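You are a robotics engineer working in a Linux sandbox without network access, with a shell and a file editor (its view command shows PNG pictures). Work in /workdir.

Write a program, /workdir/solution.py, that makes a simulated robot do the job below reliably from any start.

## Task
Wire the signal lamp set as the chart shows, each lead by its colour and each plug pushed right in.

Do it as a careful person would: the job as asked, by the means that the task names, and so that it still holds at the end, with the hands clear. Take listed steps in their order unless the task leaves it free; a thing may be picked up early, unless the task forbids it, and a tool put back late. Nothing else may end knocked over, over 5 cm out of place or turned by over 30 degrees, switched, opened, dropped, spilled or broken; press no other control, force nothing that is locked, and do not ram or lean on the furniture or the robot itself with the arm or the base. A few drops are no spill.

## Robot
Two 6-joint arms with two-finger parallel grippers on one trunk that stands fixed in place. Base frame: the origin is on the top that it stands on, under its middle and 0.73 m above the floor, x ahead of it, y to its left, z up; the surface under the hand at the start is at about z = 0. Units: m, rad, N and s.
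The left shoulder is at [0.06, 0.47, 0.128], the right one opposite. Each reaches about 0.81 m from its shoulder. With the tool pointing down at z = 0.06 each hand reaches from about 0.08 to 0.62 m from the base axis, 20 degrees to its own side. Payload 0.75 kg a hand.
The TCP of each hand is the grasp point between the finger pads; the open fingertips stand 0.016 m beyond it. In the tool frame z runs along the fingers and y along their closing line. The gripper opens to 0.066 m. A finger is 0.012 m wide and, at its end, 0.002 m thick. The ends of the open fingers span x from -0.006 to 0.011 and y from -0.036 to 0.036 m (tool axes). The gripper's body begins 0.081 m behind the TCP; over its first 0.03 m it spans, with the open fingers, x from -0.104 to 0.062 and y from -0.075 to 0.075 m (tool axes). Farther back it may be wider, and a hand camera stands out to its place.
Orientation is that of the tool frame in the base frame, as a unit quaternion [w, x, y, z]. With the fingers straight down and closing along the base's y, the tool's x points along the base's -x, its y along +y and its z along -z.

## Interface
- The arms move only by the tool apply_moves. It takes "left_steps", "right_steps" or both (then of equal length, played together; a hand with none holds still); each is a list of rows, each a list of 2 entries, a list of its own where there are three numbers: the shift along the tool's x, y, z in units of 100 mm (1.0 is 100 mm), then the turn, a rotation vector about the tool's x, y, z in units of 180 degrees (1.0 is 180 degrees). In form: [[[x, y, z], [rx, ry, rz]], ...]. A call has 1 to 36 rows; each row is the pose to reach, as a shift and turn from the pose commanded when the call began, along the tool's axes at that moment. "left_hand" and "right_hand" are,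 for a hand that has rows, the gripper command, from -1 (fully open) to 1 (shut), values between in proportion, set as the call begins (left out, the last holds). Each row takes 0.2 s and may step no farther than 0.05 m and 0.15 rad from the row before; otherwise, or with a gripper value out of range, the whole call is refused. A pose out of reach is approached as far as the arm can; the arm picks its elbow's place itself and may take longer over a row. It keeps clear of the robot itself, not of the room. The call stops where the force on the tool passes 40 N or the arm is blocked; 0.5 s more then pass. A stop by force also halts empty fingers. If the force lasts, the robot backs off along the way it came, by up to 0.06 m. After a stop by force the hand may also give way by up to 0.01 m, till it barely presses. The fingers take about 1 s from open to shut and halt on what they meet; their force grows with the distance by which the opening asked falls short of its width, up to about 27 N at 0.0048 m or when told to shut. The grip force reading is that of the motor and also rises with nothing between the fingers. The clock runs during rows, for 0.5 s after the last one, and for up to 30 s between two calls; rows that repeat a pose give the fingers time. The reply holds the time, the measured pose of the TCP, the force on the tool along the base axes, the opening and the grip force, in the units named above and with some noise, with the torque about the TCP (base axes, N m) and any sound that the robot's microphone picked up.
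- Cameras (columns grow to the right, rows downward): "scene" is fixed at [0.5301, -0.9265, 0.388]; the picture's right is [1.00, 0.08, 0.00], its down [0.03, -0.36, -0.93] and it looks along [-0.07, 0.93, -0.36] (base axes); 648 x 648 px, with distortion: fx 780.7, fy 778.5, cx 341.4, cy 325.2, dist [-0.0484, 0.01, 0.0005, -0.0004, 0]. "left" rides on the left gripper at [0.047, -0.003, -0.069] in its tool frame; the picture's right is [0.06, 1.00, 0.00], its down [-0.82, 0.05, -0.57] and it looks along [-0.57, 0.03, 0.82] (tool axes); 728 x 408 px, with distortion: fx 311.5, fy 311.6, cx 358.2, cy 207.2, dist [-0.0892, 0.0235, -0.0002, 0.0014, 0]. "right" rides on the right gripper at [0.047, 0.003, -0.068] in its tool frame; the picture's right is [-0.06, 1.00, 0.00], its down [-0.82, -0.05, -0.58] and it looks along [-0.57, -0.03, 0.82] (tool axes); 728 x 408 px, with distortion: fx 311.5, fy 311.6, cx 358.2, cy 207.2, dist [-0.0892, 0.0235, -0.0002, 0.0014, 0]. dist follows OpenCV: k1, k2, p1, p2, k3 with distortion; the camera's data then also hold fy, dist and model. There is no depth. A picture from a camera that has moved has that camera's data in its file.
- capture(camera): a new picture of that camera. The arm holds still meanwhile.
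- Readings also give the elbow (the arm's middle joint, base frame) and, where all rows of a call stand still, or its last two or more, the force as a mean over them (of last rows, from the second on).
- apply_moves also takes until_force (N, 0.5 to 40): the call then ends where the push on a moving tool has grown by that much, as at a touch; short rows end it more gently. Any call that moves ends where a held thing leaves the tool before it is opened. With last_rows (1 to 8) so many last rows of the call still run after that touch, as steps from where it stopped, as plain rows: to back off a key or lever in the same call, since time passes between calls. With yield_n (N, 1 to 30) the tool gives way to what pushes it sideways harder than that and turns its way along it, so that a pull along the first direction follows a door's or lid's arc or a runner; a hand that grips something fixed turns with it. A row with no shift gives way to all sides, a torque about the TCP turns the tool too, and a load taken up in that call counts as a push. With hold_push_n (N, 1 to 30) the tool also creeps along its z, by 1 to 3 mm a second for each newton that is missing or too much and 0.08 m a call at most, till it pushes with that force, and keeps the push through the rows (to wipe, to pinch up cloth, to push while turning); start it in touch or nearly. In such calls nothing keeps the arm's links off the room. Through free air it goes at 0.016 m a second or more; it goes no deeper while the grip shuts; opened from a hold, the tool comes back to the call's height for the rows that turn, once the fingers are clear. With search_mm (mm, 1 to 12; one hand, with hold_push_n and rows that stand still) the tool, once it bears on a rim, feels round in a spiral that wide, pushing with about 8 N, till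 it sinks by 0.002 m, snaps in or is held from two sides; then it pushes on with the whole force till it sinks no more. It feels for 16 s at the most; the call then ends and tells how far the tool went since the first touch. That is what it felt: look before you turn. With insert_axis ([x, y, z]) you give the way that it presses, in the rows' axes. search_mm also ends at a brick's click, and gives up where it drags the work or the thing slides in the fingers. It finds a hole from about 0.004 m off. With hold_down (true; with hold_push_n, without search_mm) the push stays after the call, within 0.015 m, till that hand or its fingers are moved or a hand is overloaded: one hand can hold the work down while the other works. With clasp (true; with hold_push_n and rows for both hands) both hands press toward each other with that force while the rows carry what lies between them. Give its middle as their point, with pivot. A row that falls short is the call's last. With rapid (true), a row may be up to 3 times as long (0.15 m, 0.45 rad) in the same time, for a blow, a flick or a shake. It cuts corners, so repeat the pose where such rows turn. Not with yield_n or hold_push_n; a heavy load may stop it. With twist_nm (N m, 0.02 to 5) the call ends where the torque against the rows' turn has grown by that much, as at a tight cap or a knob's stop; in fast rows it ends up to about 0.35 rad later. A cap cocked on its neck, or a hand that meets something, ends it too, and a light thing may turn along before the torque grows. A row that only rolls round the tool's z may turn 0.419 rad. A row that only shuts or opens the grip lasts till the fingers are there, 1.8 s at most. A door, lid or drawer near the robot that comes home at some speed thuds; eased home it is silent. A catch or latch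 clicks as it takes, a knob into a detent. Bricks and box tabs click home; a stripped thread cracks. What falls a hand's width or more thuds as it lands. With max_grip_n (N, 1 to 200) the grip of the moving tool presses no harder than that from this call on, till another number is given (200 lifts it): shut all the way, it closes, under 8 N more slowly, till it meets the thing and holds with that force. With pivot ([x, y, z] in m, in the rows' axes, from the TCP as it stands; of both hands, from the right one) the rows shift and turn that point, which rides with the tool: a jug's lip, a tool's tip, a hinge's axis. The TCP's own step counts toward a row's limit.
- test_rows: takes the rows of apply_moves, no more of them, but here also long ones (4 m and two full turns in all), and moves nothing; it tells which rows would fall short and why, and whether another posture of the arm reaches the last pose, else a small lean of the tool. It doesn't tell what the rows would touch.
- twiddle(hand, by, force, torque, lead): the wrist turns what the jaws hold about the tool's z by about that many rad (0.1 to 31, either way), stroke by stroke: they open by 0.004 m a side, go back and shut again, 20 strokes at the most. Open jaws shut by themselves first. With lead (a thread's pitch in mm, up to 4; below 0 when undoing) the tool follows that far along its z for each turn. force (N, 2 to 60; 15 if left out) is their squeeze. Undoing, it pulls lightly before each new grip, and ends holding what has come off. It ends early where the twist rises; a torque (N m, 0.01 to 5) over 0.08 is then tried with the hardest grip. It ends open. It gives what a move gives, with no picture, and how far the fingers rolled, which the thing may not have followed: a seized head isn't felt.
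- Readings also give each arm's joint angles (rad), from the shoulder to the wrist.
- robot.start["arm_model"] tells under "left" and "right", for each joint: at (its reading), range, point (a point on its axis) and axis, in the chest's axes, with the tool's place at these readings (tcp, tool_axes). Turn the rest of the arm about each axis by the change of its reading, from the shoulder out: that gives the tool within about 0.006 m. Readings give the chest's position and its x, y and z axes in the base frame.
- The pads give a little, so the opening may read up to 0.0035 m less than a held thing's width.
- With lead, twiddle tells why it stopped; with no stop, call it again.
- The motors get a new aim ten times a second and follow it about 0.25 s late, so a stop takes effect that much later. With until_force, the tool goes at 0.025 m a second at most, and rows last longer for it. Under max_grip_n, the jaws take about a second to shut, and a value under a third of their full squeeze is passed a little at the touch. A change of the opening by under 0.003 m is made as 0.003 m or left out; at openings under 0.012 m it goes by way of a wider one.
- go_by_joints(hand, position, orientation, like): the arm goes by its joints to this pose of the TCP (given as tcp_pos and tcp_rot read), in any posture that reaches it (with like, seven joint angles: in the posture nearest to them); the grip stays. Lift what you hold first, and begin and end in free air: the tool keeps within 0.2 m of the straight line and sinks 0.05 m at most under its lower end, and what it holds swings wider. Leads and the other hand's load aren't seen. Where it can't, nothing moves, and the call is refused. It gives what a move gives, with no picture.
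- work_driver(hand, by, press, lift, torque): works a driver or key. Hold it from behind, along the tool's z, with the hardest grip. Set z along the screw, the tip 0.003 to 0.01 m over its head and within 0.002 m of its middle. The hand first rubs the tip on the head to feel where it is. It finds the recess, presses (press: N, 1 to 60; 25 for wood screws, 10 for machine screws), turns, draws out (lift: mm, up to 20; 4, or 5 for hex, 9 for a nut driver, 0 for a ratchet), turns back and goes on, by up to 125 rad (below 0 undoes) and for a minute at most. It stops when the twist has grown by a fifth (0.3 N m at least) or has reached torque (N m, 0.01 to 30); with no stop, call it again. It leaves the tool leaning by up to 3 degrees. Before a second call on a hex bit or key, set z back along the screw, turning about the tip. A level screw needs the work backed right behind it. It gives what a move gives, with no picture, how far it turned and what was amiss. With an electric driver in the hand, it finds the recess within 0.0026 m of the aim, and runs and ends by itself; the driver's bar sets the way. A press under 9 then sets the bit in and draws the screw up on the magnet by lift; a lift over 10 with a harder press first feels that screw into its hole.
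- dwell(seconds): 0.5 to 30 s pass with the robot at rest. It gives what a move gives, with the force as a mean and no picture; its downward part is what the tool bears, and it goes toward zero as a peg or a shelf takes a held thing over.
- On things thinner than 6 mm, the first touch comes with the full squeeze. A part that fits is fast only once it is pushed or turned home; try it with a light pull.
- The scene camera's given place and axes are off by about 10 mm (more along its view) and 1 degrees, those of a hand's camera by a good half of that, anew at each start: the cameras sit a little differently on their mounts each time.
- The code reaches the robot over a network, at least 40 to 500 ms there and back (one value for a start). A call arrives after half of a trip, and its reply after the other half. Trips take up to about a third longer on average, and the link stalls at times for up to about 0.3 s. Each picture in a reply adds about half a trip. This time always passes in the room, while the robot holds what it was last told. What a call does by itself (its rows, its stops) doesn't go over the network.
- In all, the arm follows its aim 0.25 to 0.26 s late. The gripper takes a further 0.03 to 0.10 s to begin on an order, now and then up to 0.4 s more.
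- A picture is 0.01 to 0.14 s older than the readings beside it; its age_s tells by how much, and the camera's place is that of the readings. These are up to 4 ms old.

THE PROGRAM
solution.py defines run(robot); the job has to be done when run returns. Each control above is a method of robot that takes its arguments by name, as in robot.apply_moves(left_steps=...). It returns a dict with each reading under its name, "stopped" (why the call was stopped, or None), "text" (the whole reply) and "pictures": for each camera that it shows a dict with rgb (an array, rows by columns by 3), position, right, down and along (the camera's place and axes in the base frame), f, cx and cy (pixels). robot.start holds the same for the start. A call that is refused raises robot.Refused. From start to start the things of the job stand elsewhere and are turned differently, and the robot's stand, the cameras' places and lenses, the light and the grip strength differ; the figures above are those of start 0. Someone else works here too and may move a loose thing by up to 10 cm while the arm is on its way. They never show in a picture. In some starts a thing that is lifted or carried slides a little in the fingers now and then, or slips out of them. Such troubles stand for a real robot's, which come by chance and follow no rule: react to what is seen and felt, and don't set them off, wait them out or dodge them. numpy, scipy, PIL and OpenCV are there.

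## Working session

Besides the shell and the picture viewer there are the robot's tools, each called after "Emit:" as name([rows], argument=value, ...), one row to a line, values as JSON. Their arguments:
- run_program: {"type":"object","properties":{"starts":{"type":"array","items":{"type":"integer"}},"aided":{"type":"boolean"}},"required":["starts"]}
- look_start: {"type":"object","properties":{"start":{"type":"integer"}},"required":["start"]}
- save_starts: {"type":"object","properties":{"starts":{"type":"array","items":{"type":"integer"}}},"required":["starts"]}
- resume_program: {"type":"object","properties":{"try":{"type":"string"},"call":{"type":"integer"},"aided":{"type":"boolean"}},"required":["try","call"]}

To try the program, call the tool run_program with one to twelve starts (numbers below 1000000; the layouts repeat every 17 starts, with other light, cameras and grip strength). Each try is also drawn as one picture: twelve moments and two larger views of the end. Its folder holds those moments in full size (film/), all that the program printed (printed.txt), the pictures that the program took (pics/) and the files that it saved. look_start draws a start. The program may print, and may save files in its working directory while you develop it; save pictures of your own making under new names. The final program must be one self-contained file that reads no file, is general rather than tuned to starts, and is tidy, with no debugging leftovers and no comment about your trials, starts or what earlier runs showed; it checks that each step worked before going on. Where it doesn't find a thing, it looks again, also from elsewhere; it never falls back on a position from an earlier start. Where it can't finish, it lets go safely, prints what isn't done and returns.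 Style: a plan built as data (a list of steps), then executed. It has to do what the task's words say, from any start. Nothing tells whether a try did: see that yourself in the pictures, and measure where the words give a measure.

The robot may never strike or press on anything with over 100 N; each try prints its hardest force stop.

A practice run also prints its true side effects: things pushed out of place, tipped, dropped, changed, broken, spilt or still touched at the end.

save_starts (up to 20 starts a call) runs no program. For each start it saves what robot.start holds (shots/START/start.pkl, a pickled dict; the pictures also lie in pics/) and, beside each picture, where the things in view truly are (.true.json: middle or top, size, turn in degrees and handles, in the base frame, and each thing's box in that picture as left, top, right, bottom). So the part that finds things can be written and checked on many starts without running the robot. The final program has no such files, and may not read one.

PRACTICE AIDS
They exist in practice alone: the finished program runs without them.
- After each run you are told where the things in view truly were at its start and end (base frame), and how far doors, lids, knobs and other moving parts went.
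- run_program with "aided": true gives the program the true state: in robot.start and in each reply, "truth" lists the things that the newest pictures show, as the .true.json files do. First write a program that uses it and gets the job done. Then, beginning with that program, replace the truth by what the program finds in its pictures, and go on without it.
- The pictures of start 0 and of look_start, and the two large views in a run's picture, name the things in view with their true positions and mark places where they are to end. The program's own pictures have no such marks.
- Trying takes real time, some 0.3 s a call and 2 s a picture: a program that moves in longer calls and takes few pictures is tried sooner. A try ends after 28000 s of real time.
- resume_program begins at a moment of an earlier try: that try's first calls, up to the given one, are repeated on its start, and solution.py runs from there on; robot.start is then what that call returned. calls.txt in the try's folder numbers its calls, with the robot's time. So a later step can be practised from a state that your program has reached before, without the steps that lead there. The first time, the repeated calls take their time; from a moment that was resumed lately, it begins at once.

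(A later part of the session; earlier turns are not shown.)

```bash
cd /workdir && cp solution.py old/solution_dev_tmp.py && cp snap/final063.py solution.py && cat build.py && sed -n 1,420p src/f_job.py
```

```text
# usage: build.py [final] | [RUN CALL] ; dev build adds logging (notes.txt, log.pkl, states.pkl), RUN CALL restores the state for resume
import sys,glob,pickle,os
s=''.join(open(f).read() for f in sorted(glob.glob('src/[a-w]_*.py')))
if sys.argv[1:]!=['final']:
    s+=open('src/x_log.py').read()
    if os.path.exists('src/x_main.py'): s+=open('src/x_main.py').read()
    if sys.argv[1:]:
        d=sorted(glob.glob(f'runs/{sys.argv[1].replace(":","_start")}*'))[0];n=int(sys.argv[2])
        s+='RESTORE=%s\nAT=%d\n'%(pickle.load(open(d+'/states.pkl','rb'))[n],n)
compile(s,'s','exec');open('solution.py','w').write(s)


# ------------------------------------------------------------------ the job

FRONT, REAR = 0.0225, 0.04      # how far from its tip a plug is held to pass it on, and to plug it in
SLEEVE = 0.055                  # and to push it home, bearing on the end of its body
STEADY, STANDING = 0.009, 0.0115        # how deep its pin is in before that, at least and as a rule
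OVERRUN = PIN + 0.003           # fingers that have gone down so far have slid on it
LANE = [0.05, 0.22], [0.16, 0.21]       # along the row of sockets, how far ahead the plugs are carried
UPRIGHT = 30                    # the fingers' angle to a plug that is ready to go in
STEEPEST = 78                   # the most from which it can be swung there; else it is laid down and taken anew
INWARD, OUTWARD = -60, 30       # headings of the left hand, which works best inward; the right one's are mirrored
ASIDE, NARROW, TIGHT = 0.032, 0.023, 0.017      # openings round a plug
CORD = 0.36
# The way on which a cord is led out from its plugged end: ahead, toward the hand's own side, up, and the hand's tilt.
PAYING_OUT = (0.1, 0.06, 0.21, 55), (0.14, 0.15, 0.14, 48), (0.16, 0.2, 0.04, 38)
# The way of fingertips that sweep across the row: how far ahead, how high, and the hand's tilt.
SWEEPING = ((0.016, 0.06, 0), (0.016, SET_Z, 0), (0.04, SET_Z, 15), (0.092, SET_Z, 20), (0.105, 0.024, 25),
            (0.13, 0.02, 25))

# Where the pin is aimed try by try, in mm along the camera's line, in which its place is least sure.
AIMS = 0, 0, -2, 2, -3.5, 3.5, 0, -2, 2
# Pushes in N, each with a sway in mm that frees a pin which binds.
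LIGHT_PUSHES = (7, 0), (9, 0), (11, 0), (13, 0), (13, -1.5), (14, 1.5), (15, -2.5), (16, 2.5), (18, 0)
FIRM_PUSHES = ((13, 0), (17, 0), (20, 0), (23, 0), (24, -1), (25, 1), (27, 0), (27, -1.5), (27, 1.5), (30, 0),
               (30, -1), (30, 1), (32, 0))


def across(heading):
    """The closing line of a hand that leans toward a heading with its camera below."""
    return aim(heading, 0)[:, 1]


def second_hold(first):
    """How another hand can take a plug that is held in this way, clear of the first one's fingers, or None."""
    options = []
    outward = unit(np.cross([0, 1, 0], FINGER[4] - FINGER[3]))
    for back, shallow in grid(np.arange(0, 0.0041, 0.001), [0, 0.001, 0.002]):
        held = gripped(REAR + back, UPRIGHT, 0.0005 - shallow)
        gap = np.min((carry(holding(first, [0, -1, 0], held), FINGER[2:4]) - FINGER[3]) @ outward)
        if gap > 0.0045:
            options.append((back + 2 * shallow + 3 * max(0.0075 - gap, 0), held))
    return cheapest(options)


class Job:
    def __init__(self, robot):
        self.robot = robot
        self.home = set()                                   # sockets whose plug has snapped in
        self.hands = [Hand(robot, side, self.home) for side in ("left", "right")]
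        self.bench = Bench(self.hands)
        self.wiring = None                                  # each socket's colour
        self.lying = {colour: [] for colour in COLOURS}     # loose plugs, as last seen
        self.mistaken = []                                  # places where a plug seemed to lie, but didn't
        self.scene_frame = None                             # the scene camera's true pose
        self.carried = None                                 # the colour of the plug picked up last
        self.troubled = False                               # whether the last step broke off

    def other(self, hand):
        return self.hands[1 - self.hands.index(hand)]

    def holder(self):
        return next((hand for hand in self.hands if hand.held), None)

    def park(self, hand):
        rest = pose([0.42, 0.42 * hand.sign, 0.22], aim(0, 10))
        if np.linalg.norm(hand.tool[:3, 3] - rest[:3, 3]) > 0.04:
            hand.travel(rest)

    # --- looking round

    def viewpoint(self, hand, point, distance):
        """A pose from which the hand's camera sees a point beside its fingertips, or None."""
        options = []
        toward = heading_of(point - hand.linkage.shoulder)
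        sight = hand.mount[:3, 3] + distance * unit([-0.25, 0, 1])
        for heading, tilt in grid([0, toward], np.arange(-10, 41, 5)):
            tool = put(sight, point, aim(heading, tilt))
            options.append((abs(tilt) + 0.1 * abs(heading) + self.bench.strain(hand, tool, OPEN), tool))
        return cheapest(options)

    def overlook(self, hand):
        """Looks for the set from above, as far as a held plug's cord allows. Tells whether it was found."""
        self.park(self.other(hand))
        for x, y, tilt in ((0.39, 0.16, 8), (0.44, 0.14, 18), (0.36, 0.2, -2), (0.42, 0.05, 22), (0.48, 0.2, 0)):
            tool = hand.linkage.drawn_in(pose([x, y * hand.sign, 0.24], aim(-10 * hand.sign, tilt)))
            if not hand.held or self.tether(self.carried, tool[:3, 3]) < 10:
                hand.travel(tool)
                view = hand.look(learn_mount=hand.width > 0.06)
                if self.bench.observe(hand, view, widely=True) and not self.bench.shifted:
                    return True
        return False

    def find_set(self):
        for hand in self.hands:
            self.park(hand)
        for hand in self.hands:
            if not self.overlook(hand):
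                raise Trouble(f"the {hand.side} hand's camera does not find the set")
            for y, z, heading, tilt in ((0.2, 0.15, 85, 10), (0.13, 0.13, 50, 28)):
                place = carry(self.bench.set, [0.06, y * hand.sign, z])
                hand.travel(hand.linkage.drawn_in(pose(place, aim(-heading * hand.sign, tilt))))
                self.bench.observe(hand, hand.look(learn_mount=True))
            self.park(hand)
        self.bench.shifted = False

    def follow_set(self):
        """Finds the set anew if it may have been moved. A plug that hinders this is laid down."""
        if self.bench.shifted and not any(map(self.overlook, [self.holder()] if self.holder() else self.hands)):
            self.put_down()
            raise Trouble("the set is out of sight")

    def scene(self):
        """A view of the scene camera, whose pose is put right by the set.

        Notes if the set has been moved far. While a plug is held, a lesser shift is left to the hand's close looks.
        """
        bench = self.bench
        view = View(self.robot.capture(camera="scene")["pictures"]["scene"], self.scene_frame)
        here = find_face(view, SET_FACE, slid(bench.set, span(0.01, 0.005), span(0.01, 0.005), [0]))
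        best = find_face(view, SET_FACE, slid(bench.set, span(0.11, 0.01), span(0.125, 0.0125), span(0.21, 0.07)))
        if best and self.scene_frame is None:
            self.scene_frame = view.frame = bench.set @ inverse(best.frame) @ view.frame
        elif best:
            far = np.abs(carry(best.frame - bench.set, SOCKETS)).max() > 0.03
            bench.shifted = far and best.hits > (here.hits + 30 if here else 0) or bench.shifted and not self.holder()
        return view

    def chart_views(self):
        """Views of the chart from either side, and last from the scene camera."""
        for x, y, z, heading, tilt in ((0.38, 0.2, 0.2, 140, 75), (0.42, 0.12, 0.18, 140, 83),
                                       (0.38, 0.3, 0.21, 132, 75)):
            for hand in self.hands:
                hand.move(pose([x, y * hand.sign, z], aim(-heading * hand.sign, tilt)))
                view = hand.look()
                self.park(hand)
                yield view
        yield self.scene()

    def read_chart(self):
        """Reads each socket's colour off the chart: from one view, or from two that agree where they overlap."""
        bands = [slid(self.bench.set @ pose([-0.16, y, 0]), span(0.12, 0.015), span(0.06, 0.015), span(0.35, 0.07))
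                 for y in span(0.2, 0.1)]
        readings = []
        for view in self.chart_views():
            for sighting in filter(None, (find_face(view, CHART_FACE, frames) for frames in bands)):
                dots = read_dots(view, sighting.frame)
                readings.append(dots)
                for other in (other for other in readings if len(dots & other) > 3):
                    sockets, colours = map(list, zip(*sorted(dots | other)))
                    if sockets == list(range(len(SOCKETS))) and all(colours.count(each) == 2 for each in COLOURS):
                        self.wiring, self.bench.chart = colours, sighting.frame
                        return
        raise Trouble("the chart could not be read")

    def lying_about(self, view, find, colour, radius):
        """What a finder sees of a lead, lying on the board or on the set; the clearest first."""
        for index in self.bench.filled:
            hide_plug(view, self.bench.seated(index))
        for x, y, half_x, half_y, top in BLOCKS[:4]:
            view.hide(carry(self.bench.set, grid([x - half_x, x + half_x], [y - half_y, y + half_y], [SET_Z, top])))
        found = []
        for top in (BOARD_Z, SET_Z):
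            for part in find(view, colour, top + radius):
                place = carry(inverse(self.bench.set), part.middle)
                on_set, off_board = outside(place, [[0, 0]], SET_HALF) < 0, outside(place, [BOARD_MIDDLE], BOARD_HALF)
                mistakes = sum(np.linalg.norm(part.middle - other) < 0.02 for other in self.mistaken)
                part.score -= 0.08 * on_set + 0.1 * (off_board > 0) + 0.15 * mistakes
                if on_set == (top == SET_Z) and off_board < 0.12 and -0.05 < place[0] < 0.3:
                    found.append(part)
        return sorted(found, key=lambda part: -part.score)

    def loose_plugs(self, view, colour):
        loose = 2 - list(self.bench.filled.values()).count(colour)
        return self.lying_about(view, find_plugs, colour, BODY_RADIUS)[:loose] if loose else []

    def board_views(self, likely):
        """Views of the board from above, of some likely places first."""
        rest = [carry(self.bench.set, [x, y * side, BOARD_Z])
                for x, y in ((0.14, 0.3), (0.13, 0.09), (0.0, 0.3), (0.02, 0.1)) for side in (1, -1)]
        for place in likely + rest:
            hand = self.hands[int(place[1] < 0)]
            tool = self.viewpoint(hand, place, 0.27)
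            if tool is not None:
                self.park(self.other(hand))
                hand.travel(tool, width=OPEN)
                view = hand.look()
                self.bench.observe(hand, view)
                yield view

    def seek(self, colour):
        """Looks over the board, where the lead was last seen first, till a loose plug shows."""
        view, before = self.scene(), self.lying[colour]
        self.follow_set()
        self.lying = {each: self.loose_plugs(view, each) for each in COLOURS}
        best = []
        for number, view in enumerate(self.board_views([plug.middle for plug in self.lying[colour] + before])):
            best = max(self.loose_plugs(view, colour), best, key=lambda plugs: plugs[0].score if plugs else 0)
            if best and best[0].score > 0.72 - 0.03 * number:
                break
        self.lying[colour] = [plug for plug in best if plug.score > max(best[0].score - 0.2, 0.45)]

    # --- choosing poses

    def plugging(self, hand, socket, held):
        """The cost and closing line with which a hand best pushes a held plug into a socket."""
        options = []
        for heading in np.arange(20, 96, 7.5):
            line = self.bench.set[:3, :3] @ across(-heading * hand.sign)
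            home, over = (holding(self.bench.seated(socket, gap), line, held) for gap in (-PIN, 0.02))
            cost = self.bench.strain(hand, home, 0.02, socket) + self.bench.strain(hand, over, 0.012, socket)
            hidden = socket + hand.sign in self.bench.filled or socket + 2 * hand.sign in self.bench.filled
            options.append((cost + 0.1 * abs(heading - 57) + 0.6 * hidden * max(heading - 50, 0), line))
        return min(options, key=lambda option: option[0])

    def suits(self, hand, socket):
        """Whether a hand gets at a socket with ease, or at least as well as the other."""
        own, others = (self.plugging(each, socket, gripped(REAR, UPRIGHT))[0] for each in (hand, self.other(hand)))
        return own <= max(others, 8)

    def picking(self, hand, plug, from_tip, wish):
        """The cost and pose with which a hand best takes a lying plug, near a wished angle."""
        options = []
        for angle, lean, skew in grid(np.arange(55, 116, 5), span(24, 8), span(16, 8)):
            axis = turn(np.radians(skew) * UP) @ unit(plug.axis * LEVEL)
            line = turn(np.radians(lean) * axis) @ np.cross(axis, UP)
            taken = Plug(plug.at(from_tip) + (from_tip - BODY_MIDDLE) * axis, axis)
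            options.append((0.4 * abs(angle - wish) + 0.025 * lean ** 2 + 0.06 * skew ** 2,
                            holding(taken, line, gripped(from_tip, angle))))
        return thriftiest(options, lambda tool: min(self.bench.strain(hand, tool, ASIDE),
                                                    self.bench.strain(hand, tool, TIGHT) + 30))

    def plugged_ends(self, colour):
        """Where the cord leaves those plugs of a lead that are plugged in."""
        return [self.bench.seated(index).at(PLUG_END) for index, each in self.bench.filled.items() if each == colour]

    def tether(self, colour, point):
        """A cost for taking a plug to a point while the lead's other end is plugged in."""
        spans = [np.linalg.norm(end - point) for end in self.plugged_ends(colour)]
        return 0.01 * max(1000 * (max(spans, default=0) - 0.68 * CORD), 0) ** 2

    def stretch(self, hand, colour):
        """A cost for working a lead's loose plug over to a hand's own side of the board."""
        return self.tether(colour, carry(self.bench.set, [0.16, 0.2 * hand.sign, BOARD_Z]))

    # --- the steps for one plug

    def sweep(self, socket):
        """Draws shut fingertips across the gap between two plugs, which takes cords that lie there to the front."""
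        bench = self.bench
        below, above = [i for i in bench.filled if i < socket], [i for i in bench.filled if i > socket]
        if socket in bench.filled or not below or not above:
            return
        self.put_down()
        self.scene()
        self.follow_set()
        gap = SOCKETS[[max(below), min(above)]].mean(axis=0)
        for hand in sorted(self.hands, key=lambda hand: -hand.sign * carry(bench.set, gap)[1]):
            way = [hand.leaned(bench.set @ put(FINGER[3], [x, gap[1], z], aim(-20 * hand.sign, tilt)))
                   for x, z, tilt in SWEEPING]
            if min(bench.clearance(hand, pose(0.02 * UP) @ tool, 0) for tool in way) > 0.005:
                self.park(self.other(hand))
                hand.travel(way[0], width=0.002)
                bench.observe(hand, hand.look())
                hand.move(*way, step=0.006)
                hand.move(hand.raised(hand.tool, 0.12))
                bench.loosen(0.001)
                return

    def check_grip(self, hand, colour):
        """Looks at the plug in the fingers and at the set."""
        view = hand.look()
        hand.held = hand.find_held(view, colour)
        self.bench.observe(hand, view)

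    def straddle(self, hand, tool, ground):
        """Comes down round a lying thing till the fingertips are on the ground."""
        hand.move(pose(0.02 * UP) @ tool, step=0.012)
        hand.settle(PAD, carry(tool, PAD) + 0.012 * UP, 0.002, tries=2)
        width = NARROW if self.bench.clearance(hand, tool, ASIDE) > 0 else TIGHT
        lowest = carry(tool, gripper_hull(width)[:4])[:, 2].min()
        hand.move(pose((ground - lowest) * UP) @ tool, step=0.005, width=width, touching=True)
        hand.shove(PAD, carry(tool, PAD), 3)

    def fetch(self, colour, socket):
        """Takes a lead lightly by its cord and draws it out onto the open board."""
        bench, likely = self.bench, [plug.middle for plug in self.lying[colour]]
        end = (likely + [bench.socket(socket)])[0]
        for view in self.board_views(likely):
            options = []
            for piece in self.lying_about(view, find_cords, colour, CORD_RADIUS)[:20]:
                cost = 400 * abs(np.linalg.norm(piece.middle - end) - 0.06) - 60 * piece.score
                free = all(np.linalg.norm(piece.middle - bench.socket(index)) > 0.045 for index in bench.filled)
                for hand in self.hands:
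                    outward = piece.middle - hand.linkage.shoulder
                    if free and np.linalg.norm(outward) < 0.74:
                        options.append((cost + self.stretch(hand, colour),
                                        (hand, Plug(piece.middle, piece.axis * np.sign(piece.axis @ outward)))))
            choice = thriftiest(options, lambda choice: self.picking(*choice, BODY_MIDDLE, 70)[0])[1]
            if choice is not None:
                break
        else:
            raise Trouble(f"no part of the {colour} lead can be taken")
        hand, piece = choice
        self.mistaken.append(piece.middle)
        tool = self.picking(hand, piece, BODY_MIDDLE, 70)[1]
        self.park(self.other(hand))
        hand.travel(hand.raised(tool, piece.middle[2] + 0.05), width=ASIDE)
        self.straddle(hand, tool, piece.middle[2] - CORD_RADIUS)
        hand.grip(0.008)
        hand.shove(PAD, carry(tool, PAD), 4)
        hand.grip(0, force=2.5)
        taken, end = carry(inverse(bench.set), [piece.middle, end])
        way = ([0.16, 0.28 * hand.sign, 0] - end) * LEVEL
        goal = np.clip(taken + unit(way) * np.clip(np.linalg.norm(way), 0.1, 0.18), [0.12, -0.38, 0], [0.22, 0.38, 1])
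        slack = [place for place in carry(bench.set, np.linspace(taken, goal, 8)) if self.tether(colour, place) < 1]
        if slack and 0.001 < hand.width < 0.006:
            bench.shifted = True
            hand.move(hand.raised(hand.tool, taken[2] + 0.025),
                      hand.leaned(put(PAD, slack[-1] + 0.025 * UP, tool[:3, :3])), step=0.012)
        hand.grip(ASIDE)
        hand.move(hand.raised(hand.tool, 0.12))

    def best_pick(self, colour, socket, most):
        """The hand, loose plug, hold and pose that serve a socket best, or None if all cost more than so much."""
        options = []
        for hand in self.hands:
            suits = self.suits(hand, socket)
            from_tip, wish, extra = (REAR, 55, 0) if suits else (FRONT, 80, 25)
            for plug in self.lying[colour]:
                cost, tool = self.picking(hand, plug, from_tip, wish)
                if cost < most and suits and plug.moved(inverse(tool)).angle > STEEPEST:
                    cost += self.stretch(hand, colour)
                if cost < most:
                    nearness = 300 * np.linalg.norm(plug.middle - self.bench.socket(socket))
                    options.append((cost + extra + nearness, (hand, plug, from_tip, tool)))
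        return cheapest(options)

    def choose_plug(self, colour, socket):
        """Seeks a plug for a socket. One that is hidden or lies badly is drawn out first."""
        for most in (50, 70, 100, 200):
            self.seek(colour)
            choice = self.best_pick(colour, socket, most)
            if choice:
                return choice
            self.fetch(colour, socket)
        raise Trouble(f"no hand can take the {colour} plug")

    def come_over(self, colour, socket):
        """Brings a hand over a loose plug. Where a close look shows it lying otherwise, the choice is made anew."""
        choice = self.choose_plug(colour, socket)
        for _ in range(3):
            hand, plug, from_tip, tool = choice
            self.park(self.other(hand))
            hand.travel(hand.linkage.drawn_in(pose(0.02 * UP) @ tool @ pose([0, 0, -0.04])), width=ASIDE)
            view = hand.look()
            seen = find_again(view, colour, plug)
            if seen and seen.axis @ plug.axis > 0:
                self.lying[colour].remove(plug)
                return hand, seen, from_tip, pose(seen.at(from_tip) - plug.at(from_tip)) @ tool
            self.lying[colour] = [seen] if seen else self.loose_plugs(view, colour)
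            choice = self.best_pick(colour, socket, 100)
            if not choice:
                break
        self.mistaken.append(plug.middle)
        raise Trouble(f"the {colour} plug is not where it was seen")

    def pick(self, colour, socket):
        if self.carried != colour:
            self.put_down()
        if self.holder() or socket in self.bench.filled:
            return
        self.carried = colour
        hand, plug, from_tip, tool = self.come_over(colour, socket)
        self.straddle(hand, tool, plug.middle[2] - BODY_RADIUS)
        hand.grip(0)
        if not hand.has_body:
            hand.grip(ASIDE)
            raise Trouble(f"the fingers missed the {colour} plug")
        hand.held = gripped(from_tip, plug.moved(inverse(hand.tool)).angle)
        hand.move(hand.raised(hand.tool, plug.middle[2] + 0.07))
        self.check_grip(hand, colour)

    def free_spot(self, hand, colour, poses, wish, insist=False, room=0.0):
        """The poses that a hand needs, at the best place on the board with room to the set, near a wished heading."""
        options = []
        here, loose = carry(hand.tool, PAD), sum(self.lying.values(), [])
        for x, y in grid(np.arange(0.11, 0.24, 0.03), np.arange(0.08, 0.41, 0.04) * hand.sign):
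            spot = carry(self.bench.set, [x, y, BOARD_Z])
            crowd = 0.055 - min([0.055] + [np.linalg.norm(plug.middle - spot) for plug in loose])
            cost = 30 * np.linalg.norm(spot - here) + 1000 * crowd + self.tether(colour, spot + 0.1 * UP)
            cost += 60 * (outside(np.array([x, y]), [[0, 0]], SET_HALF) < room)
            for heading in span(105, 15):
                off = abs(heading - wish)
                options.append((cost + (0.5 if insist else 0.05) * off + 0.01 * max(off - 60, 0) ** 2, (spot, heading)))
        choice = thriftiest(options, lambda each: sum(self.bench.strain(hand, tool, 0.02) for tool in poses(*each)))[1]
        if choice is None:
            raise Trouble("there is no free place on the board")
        return poses(*choice)

    def swing(self, hand, colour):
        """Stands the plug on its pin and swings the hand round it, holding it lightly, till it is upright."""
        def poses(spot, heading):
            axis = aim(heading, np.clip(64 - hand.held.angle, -6, 4))[:, 2]
            return [holding(Plug(spot - BODY_MIDDLE * axis, axis), across(heading), held)
                    for held in (hand.held, gripped(hand.held.from_tip(PAD), UPRIGHT))]

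        tool = self.free_spot(hand, colour, poses, INWARD * hand.sign)[0]
        hand.travel(pose(0.025 * UP) @ tool, height=0.12)
        hand.move(pose(0.002 * UP) @ tool, step=0.008)
        hand.bear_down(4, [hand.command] * 8, width=0, max_grip_n=10)
        way, third = np.sign(hand.held.angle - UPRIGHT), abs(hand.held.angle - UPRIGHT) / 3 + 2
        for last in (False, False, True):
            if last:
                hand.held = hand.find_held(hand.look(), colour)
                third = np.clip(way * (hand.held.angle - UPRIGHT), 0, third + 2)
            first = hand.command
            hand.bear_down(5, [nudge([0, 0, 0, *first[:3, 1] * angle], carry(first, PAD)) @ first
                               for angle in np.linspace(0, np.radians(way * third), 7)[1:]])
            hand.held = gripped(hand.held.from_tip(PAD) - 0.0007, hand.held.angle - way * third, hand.held.depth)
```

```bash
cd /workdir && sed -n 420,825p src/f_job.py
```

```text
            hand.held = gripped(hand.held.from_tip(PAD) - 0.0007, hand.held.angle - way * third, hand.held.depth)
        hand.grip(0)
        hand.move(hand.raised(hand.tool, 0.09))
        self.check_grip(hand, colour)

    def turn_out(self, hand):
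        """Turns an upright plug till the hand points outward, which swings the loop of its cord to the front."""
        upright = Plug(carry(hand.tool, PAD) * LEVEL + 0.11 * UP, -UP)
        tool = hand.leaned(holding(upright, across(OUTWARD * hand.sign), hand.held))
        if np.isfinite(self.bench.strain(hand, tool, NARROW)):
            hand.move(tool)

    def pay_out(self, hand, end):
        """Lifts a cord whose other end is plugged in and leads it out, so that its loop doesn't fall along the row."""
        axes, heading = self.bench.set[:3, :3], INWARD * hand.sign
        tools = [hand.leaned(put(PAD, end + axes @ [x, y * hand.sign, z], aim(heading, tilt)))
                 for x, y, z, tilt in PAYING_OUT]
        if all(np.isfinite(self.bench.strain(hand, tool, NARROW)) for tool in tools):
            hand.move(*tools)

    def lay_down(self, hand, colour, turned=True, again=False):
        """Lays the held plug on the board, turned to suit this hand or pointing about as it does.

        Its cord may draw it aside and turn it back, so one that is laid down again is turned all the way.
        """
        def poses(spot, heading):
            lying = Plug(spot + (BODY_RADIUS + 0.004) * UP, aim(heading, 90)[:, 2])
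            return [holding(lying, -across(heading), gripped(BODY_MIDDLE, np.clip(hand.held.angle, 55, 110)))]

        wish = INWARD * hand.sign if turned else heading_of(np.cross(UP, hand.tool[:3, 1]))
        tool = self.free_spot(hand, colour, poses, wish, insist=turned and again, room=0.035)[0]
        lowest = min(carry(tool, hand.held.at(place))[2] for place in (0, PLUG_END))
        tool[2, 3] += max(BOARD_Z + 0.006 - lowest, 0)
        hand.travel(pose(0.025 * UP) @ tool)
        hand.move(tool, step=0.006, touching=True)
        self.lying[colour].append(hand.held.moved(hand.tool))
        hand.let_go(ASIDE)
        hand.move(hand.raised(hand.tool, 0.1))

    def bring(self, hand, colour, tool):
        """Carries a plug along the front of the board, which keeps its cord ahead of the sockets."""
        first, last = (carry(inverse(self.bench.set) @ each, PAD)[1] for each in (hand.tool, tool))
        stops = [hand.raised(hand.tool, 0.1)]
        for share in np.linspace(0, 1, int(abs(first - last) / 0.08) + 1, endpoint=False):
            y = first + share * (last - first)
            place = carry(self.bench.set, [np.interp(abs(y), *LANE), y, 0.12])
            between = hand.linkage.between(hand.tool, tool, share)
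            q = hand.linkage.joints(hand.leaned(put(PAD, place, between[:3, :3])))
            if self.tether(colour, place) < 1:
                stops.append(hand.linkage.tool([*q[:5], hand.linkage.joints(between)[5]]))
        hand.move(*(stop for stop in stops if hand.slack(stop) > 0), tool)

    def meeting(self, giver, taker, colour, socket, wanted):
        """The giver's pose for a handover ahead of the set, the taker coming from the plug's other side."""
        options = []
        ahead = carry(self.bench.set, SOCKETS[socket] + [0.11, 0, 0.07])
        for x, y, z, heading, tilt, lean in grid(np.arange(0.42, 0.61, 0.02), span(0.12, 0.03), [0.12, 0.15, 0.18],
                                                 [75, 90, 105], [35, 45, 55], [0, 15, 30]):
            place = np.array([x, y, z])
            cost = (np.abs(place - ahead) @ [150, 40, 50] + 0.1 * abs(tilt - 40) + 0.1 * lean
                    + self.tether(colour, place + 0.02 * UP))
            options.append((cost, put(PAD, place, turn([0, -np.radians(lean), 0]) @ aim(-heading * taker.sign, tilt))))

        def giving(taking):
            return holding(wanted.moved(taking), -taking[:3, 1], giver.held)

        def strain(taking):
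            backed = giving(taking) @ pose([0, 0, -0.045])
            return self.bench.strain(taker, taking, 0.045) + max(self.bench.strain(giver, giving(taking), 0.04),
                                                                 self.bench.strain(giver, backed, 0.04))

        taking = thriftiest(options, strain)[1]
        return None if taking is None else giving(taking)

    def back_away(self, hand):
        """Takes a hand off a plug and along the front of the board, on its side so that the cord slides off it."""
        backed, roll = hand.tool @ pose([0, 0, -0.04]), turn(hand.sign * np.pi / 2 * UP)
        rolled = put(PAD, carry(backed, PAD) + 0.01 * UP, aim(heading_of(backed[:3, 2]), 55) @ roll)
        aside = put(PAD, carry(self.bench.set, [0.18, 0.27 * hand.sign, 0.17]), aim(-40 * hand.sign, 35) @ roll)
        hand.move(backed, hand.leaned(rolled), hand.leaned(aside))
        self.park(hand)

    def hand_over(self, giver, taker, colour, socket):
        """Passes the plug to the other hand, which must shut on it and nothing else. Tells whether it did."""
        def taking(back):
            return holding(giver.held.moved(giver.tool), -giver.tool[:3, 1], wanted) @ pose([0, 0, -back])

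        wanted = second_hold(giver.held)
        giving = wanted and self.meeting(giver, taker, colour, socket, wanted)
        if giving is None:
            return False
        self.park(taker)
        self.bring(giver, colour, giving)
        way = [taker.linkage.drawn_in(taking(0.12))]
        for _ in range(2):
            self.check_grip(giver, colour)
            wanted = second_hold(giver.held) or wanted
            taker.move(*way, taking(0.04), width=0.045)
            self.bench.observe(taker, taker.look())
            taker.move(taking(0.008), step=0.012)
            taker.settle(PAD, carry(taking(0), PAD), 0.0017, tries=4)
            taker.grip(0)
            if taker.has_body and taker.width < giver.width + 0.0012:
                break
            taker.grip(0.045)
            way = []
        else:
            taker.move(taker.linkage.drawn_in(taking(0.12)))
            self.park(taker)
            return False
        passed = giver.held.moved(inverse(taker.tool) @ giver.tool)
        taker.held = gripped(passed.from_tip(PAD), passed.angle)
        giver.let_go(0.04)
        self.back_away(giver)
        self.check_grip(taker, colour)
        return True

    def make_upright(self, colour, socket):
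        """Gets the plug into the hand that is to plug it in, held by its rear and nearly along the fingers."""
        if socket in self.bench.filled:
            return
        swung = laid = False
        for attempt in range(7):
            hand = self.holder()
            suits = self.suits(hand, socket)
            usable = suits and 0.027 < hand.held.from_tip(PAD) < 0.048 and 0 < hand.held.angle < STEEPEST
            cost = self.plugging(hand, socket, hand.held)[0]
            if usable and (hand.held.angle > UPRIGHT + 11 + attempt or hand.held.angle < UPRIGHT - 2 and cost > 40):
                self.swing(hand, colour)
                swung = True
            elif usable and np.isfinite(cost):
                ends = self.plugged_ends(colour)
                if swung and not ends:
                    self.turn_out(hand)
                elif colour in (self.bench.filled.get(socket - 1), self.bench.filled.get(socket + 1)):
                    self.pay_out(hand, ends[0])
                return
            elif suits or not self.hand_over(hand, self.other(hand), colour, socket):
                self.lay_down(hand, colour, turned=suits, again=laid)
                laid = True
                self.pick(colour, socket)
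        raise Trouble("the plug sits badly in the fingers")

    def slant(self, hand, socket):
        """The way from a socket along which a hand comes in, so that no joint has to turn back against its friction."""
        inward = unit((hand.linkage.shoulder - self.bench.socket(socket)) * LEVEL)
        return UP + 0.35 * inward + 0.35 * hand.sign * np.cross(inward, UP)

    def hover(self, hand, colour, socket, line, heights):
        """Comes down toward the socket, looking at each height. Gives the colours of cords across the pin."""
        bench, slant = self.bench, self.slant(hand, socket)
        for height in heights:
            hand.move(pose(height * slant) @ holding(bench.seated(socket, 0.002), line, hand.held), step=0.01)
            view = hand.look()
            hand.held = hand.find_held(view, colour)
            if not bench.observe(hand, view):
                self.scene()
            if bench.shifted:
                raise Trouble("the set is not where it was")
        frame = hand.tool @ hand.held.frame([0, 1, 0])
        return [each for each in {colour, *bench.filled.values()}
                if cord_across_pin(view, each, frame, bench.socket(socket), RING_COLOURS[socket])]

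    def enter(self, hand, colour, socket, beyond):
        """Lowers the pin into the socket's mouth, aiming so far beyond it. Tells whether it went in."""
        tip, mouth = hand.held.at(0), self.bench.socket(socket) + beyond * np.cross(hand.tool[:3, 1], UP)
        hand.shift(tip, mouth + 0.002 * UP + 0.004 * self.slant(hand, socket))
        hand.settle(tip, mouth + 0.002 * UP, 0.0012, tries=2)
        if np.linalg.norm(carry(hand.tool, tip) - mouth) > 0.009:
            raise Trouble("the way to the socket is blocked")
        for push in (2, 2, 4, 6):
            if carry(hand.tool, tip)[2] > SET_Z - 0.0035:
                hand.shove(tip, mouth, push)
        view = hand.look()
        seen = carry(hand.tool, hand.find_held(view, colour).at(0))
        self.bench.observe(hand, view)
        return carry(hand.tool, tip)[2] < SET_Z - 0.0025 and np.linalg.norm((seen - mouth) * LEVEL) < 0.005

    def draw_out(self, hand, socket):
        """Lifts the pin straight off the socket's mouth. Tells whether it came free."""
        tip, mouth = hand.held.at(0), self.bench.socket(socket)
        for pull in (2, 3, 5, 7):
            if carry(hand.tool, tip)[2] < SET_Z - 0.001:
                hand.shove(tip, mouth, -pull)
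        if carry(hand.tool, tip)[2] < SET_Z - 0.002:
            return False
        hand.shift(tip, mouth + 0.012 * UP)
        return True

    def press_in(self, hand, socket, pushes, enough):
        """Pushes the plug down, harder each time, till it snaps or the hand is deep enough; seats it and lets go."""
        def depth():
            return SET_Z + from_tip - carry(hand.tool, point)[2]

        from_tip, mouth = hand.held.from_tip(PAD), self.bench.socket(socket)
        point, outward = hand.held.at(from_tip), unit((mouth - hand.linkage.shoulder) * LEVEL)
        for push, sway in pushes:
            hand.shove(point, mouth + 0.001 * sway * outward, push)
            if socket in self.home or push >= FIRM_PUSHES[0][0] and depth() > enough:
                break
        if socket in self.home and depth() < OVERRUN:
            hand.shove(point, mouth, min(push + 5, 32))
        hand.let_up()
        hand.let_go(0.02)
        self.bench.loosen(0.001)

    def plug_in(self, colour, socket):
        """Comes in low from the front and puts the plug in far enough for it to stand.

        Where its own cord crosses the pin, the plug is lifted out over it and comes down behind it.
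        Another cord is pushed back with the pin, which is then lifted out of its bight.
        """
        hand, bench = self.holder(), self.bench
        if socket in bench.filled:
            return
        self.park(self.other(hand))
        self.scene()
        self.follow_set()
        line = self.plugging(hand, socket, hand.held)[1]

        def over(ahead, gap):
            return hand.leaned(pose(ahead * bench.set[:3, 0]) @ holding(bench.seated(socket, gap), line, hand.held))

        self.bring(hand, colour, over(0.08, 0.02))
        hand.socket = socket
        heights, lifts, aims = (0.018, 0.009), [0.08, 0.1, 0.08, 0.06], list(AIMS)
        while aims:
            cords = self.hover(hand, colour, socket, line, heights)
            if cords and lifts:
                lift, heights = lifts.pop(0), (0.018, 0.009)
                way = ([(0, lift), (-0.02, lift), (-0.02, 0.025)] if colour in cords
                       else [(-0.018, 0.012), (-0.012, lift / 2), (0, lift / 2)])
                hand.move(*(over(*stop) for stop in way), step=0.015)
            elif not self.enter(hand, colour, socket, 0.001 * aims.pop(0)) and self.draw_out(hand, socket):
                heights = (0.009,)
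            else:
                break
        else:
            raise Trouble("the pin did not find the socket")
        bench.filled[socket] = colour
        self.press_in(hand, socket, LIGHT_PUSHES, STEADY)
        if socket in self.home:
            self.leave(hand)

    def take_sleeve(self, hand, socket, leaning):
        """Shuts the fingers on a standing plug's sleeve, and rights it if it leans.

        Their opening tells the sleeve from the body and from the cord.
        """
        standing = self.bench.seated(socket, -STANDING)
        point, place = gripped(SLEEVE, UPRIGHT, 0.005 if leaning else 0).at(SLEEVE), (leaning or standing).at(SLEEVE)
        for _ in range(4):
            hand.shift(point, place)
            hand.settle(point, place, 0.002, tries=1)
            height = carry(hand.tool, point)[2]
            if height > place[2] + 0.002 and hand.force[2] > 7:
                raise Trouble("the fingers have come down on something")
            hand.grip(0)
            if hand.width < 0.0005:
                break
            if 0.003 < hand.width < 0.007:
                if leaning:
                    hand.shift(point, standing.at(SLEEVE + 0.003))
                hand.held = standing.moved(inverse(hand.tool))
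                return
            place[2] = height + (0.004 if hand.width > 0.003 else -0.004)
            hand.grip(0.02)
        raise Trouble("the fingers missed the standing plug")

    def push_home(self, colour, socket):
        """Takes the standing plug by its sleeve, which bears a harder push than its smooth body does."""
        bench = self.bench
        if socket in self.home:
            return
        if socket not in bench.filled:
            raise Trouble("no plug stands in the socket")
        sleeve, leaning = bench.seated(socket, -STANDING).at(SLEEVE), None
        hand = min(self.hands, key=lambda hand: np.linalg.norm(carry(hand.tool, PAD) - sleeve))
        if bench.shifted or np.linalg.norm(carry(hand.tool, PAD) - sleeve) > 0.05:
            hand, leaning = self.return_to(colour, socket)
        self.take_sleeve(hand, socket, leaning)
        self.press_in(hand, socket, FIRM_PUSHES, OVERRUN)
        self.leave(hand)
        if socket not in self.home:
            raise Trouble("the plug did not snap home")

    def leave(self, hand):
        hand.move(hand.tool @ pose([0, 0, -0.06]))
        self.park(hand)

    def return_to(self, colour, socket):
        """Brings a hand back to a socket where a plug was left standing, and makes sure that it does.

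        Gives the hand and, if looks from two sides show that the plug leans, its pose.
        """
        bench, held, views = self.bench, gripped(SLEEVE, UPRIGHT), []
        hand = min(self.hands, key=lambda hand: self.plugging(hand, socket, held)[0])
        line, standing = self.plugging(hand, socket, held)[1], bench.seated(socket, -STANDING)

        def taking(back, turned=0.0):
            return holding(standing, turn(turned * UP) @ line, held) @ pose([0, 0, -back])

        self.put_down()
        self.park(self.other(hand))
        aside = min(taking(0.04, -0.6), taking(0.04, 0.6), key=lambda tool: bench.strain(hand, tool, ASIDE))
        for tool in (hand.leaned(aside), taking(0.03)):
            hand.travel(tool, width=ASIDE)
            views.append(hand.look())
            bench.observe(hand, views[-1])
        seen = find_standing(views, colour, bench.socket(socket))
        leaning = seen if seen.score > 0.65 and np.linalg.norm(seen.axis * LEVEL) > 0.14 else None
        if seen.score < 0.38:
            del bench.filled[socket]
            self.home.discard(socket)
            raise Trouble(f"the {colour} plug does not stand in {SOCKET_NAMES[socket]}")
        if socket not in self.home:
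            shift = pose((leaning or bench.seated(socket, -STANDING)).at(SLEEVE) - standing.at(SLEEVE))
            hand.socket = socket
            hand.move(shift @ taking(0.03), shift @ taking(0.008), step=0.008, width=0.02)
        return hand, leaning

    def inspect(self):
        """Makes sure that each plug still stands; one that doesn't show from above is looked at closely."""
        self.put_down()
        view = next(self.board_views([carry(self.bench.set, SOCKETS.mean(axis=0))]))
        for socket, colour in list(self.bench.filled.items()):
            if not stands(view, colour, self.bench.socket(socket)):
                self.return_to(colour, socket)

    def recover(self):
        """After trouble: lifts the hands and opens the empty ones. The set may have been moved."""
        self.troubled, self.bench.shifted = False, True
        seated = [self.bench.seated(socket).at(0) for socket in self.bench.filled]
        for hand in self.hands:
            if hand.held and any(np.linalg.norm(hand.held.moved(hand.tool).at(0) - tip) < PIN for tip in seated):
                hand.held = None
            if hand.width < 0.02:
                hand.grip(0 if hand.held else 0.024)
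            hand.move(hand.raised(hand.tool, 0.12))

    def put_down(self):
        if self.holder():
            self.lay_down(self.holder(), self.carried)

    def stand_clear(self):
        for hand in self.hands:
            if hand.held:
                hand.let_go(ASIDE)
            self.park(hand)


# ----------------------------------------------------------------- the plan

Step = namedtuple("Step", "aim actions arguments tries")

SURVEY = [Step("find the set and read the chart", ["find_set", "read_chart"], (), 3)]
CLEAR_UP = [Step("lay down what is still held", ["put_down"], (), 3),
            Step("take the hands away", ["stand_clear"], (), 3)]


def wiring_plan(wiring):
    """Lead by lead and from the middle of the row outward; a long lead comes last, outer end first."""
    leads = [sorted((socket for socket, each in enumerate(wiring) if each == colour), key=lambda s: abs(s - 3.5))
             for colour in COLOURS]
    long = [lead for lead in leads if np.ptp(lead) > 4]
    plan = []
    for lead in [lead for lead in leads if lead not in long] + [lead[::-1] for lead in long]:
        plan.append(Step(f"clear {SOCKET_NAMES[lead[0]]} of cords", ["sweep"], (lead[0],), 1))
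        for socket in lead:
            colour, name = wiring[socket], SOCKET_NAMES[socket]
            plan += [Step(f"put a {colour} plug into {name}", ["pick", "make_upright", "plug_in"], (colour, socket), 5),
                     Step(f"push the {colour} plug in {name} right in", ["push_home"], (colour, socket), 3)]
    return plan + [Step("see that all plugs have stayed in", ["inspect"], (), 1)]


def execute(job, step):
    """Carries out a step, beginning it anew after trouble. Tells whether it was done."""
    for _ in range(step.tries):
        try:
            if job.troubled:
                job.recover()
            for action in step.actions:
                getattr(job, action)(*step.arguments)
            return True
        except Exception as trouble:
            print(f"Trying to {step.aim}: {trouble}")
            job.troubled = True
    return False


def work_through(job, plan, rounds=1):
    """Goes through a plan till each step is done; a step that is done already takes no action."""
    for _ in range(rounds):
        undone = [step for step in plan if not execute(job, step)]
        if not undone:
            return True
    for step in undone:
        print(f"NOT DONE: {step.aim}")
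    return False


def run(robot):
    job = Job(robot)
    done = work_through(job, SURVEY) and work_through(job, wiring_plan(job.wiring), rounds=4)
    work_through(job, CLEAR_UP)
    print("All plugs are in and have snapped home." if done else "NOT DONE: the set is not fully wired")
```

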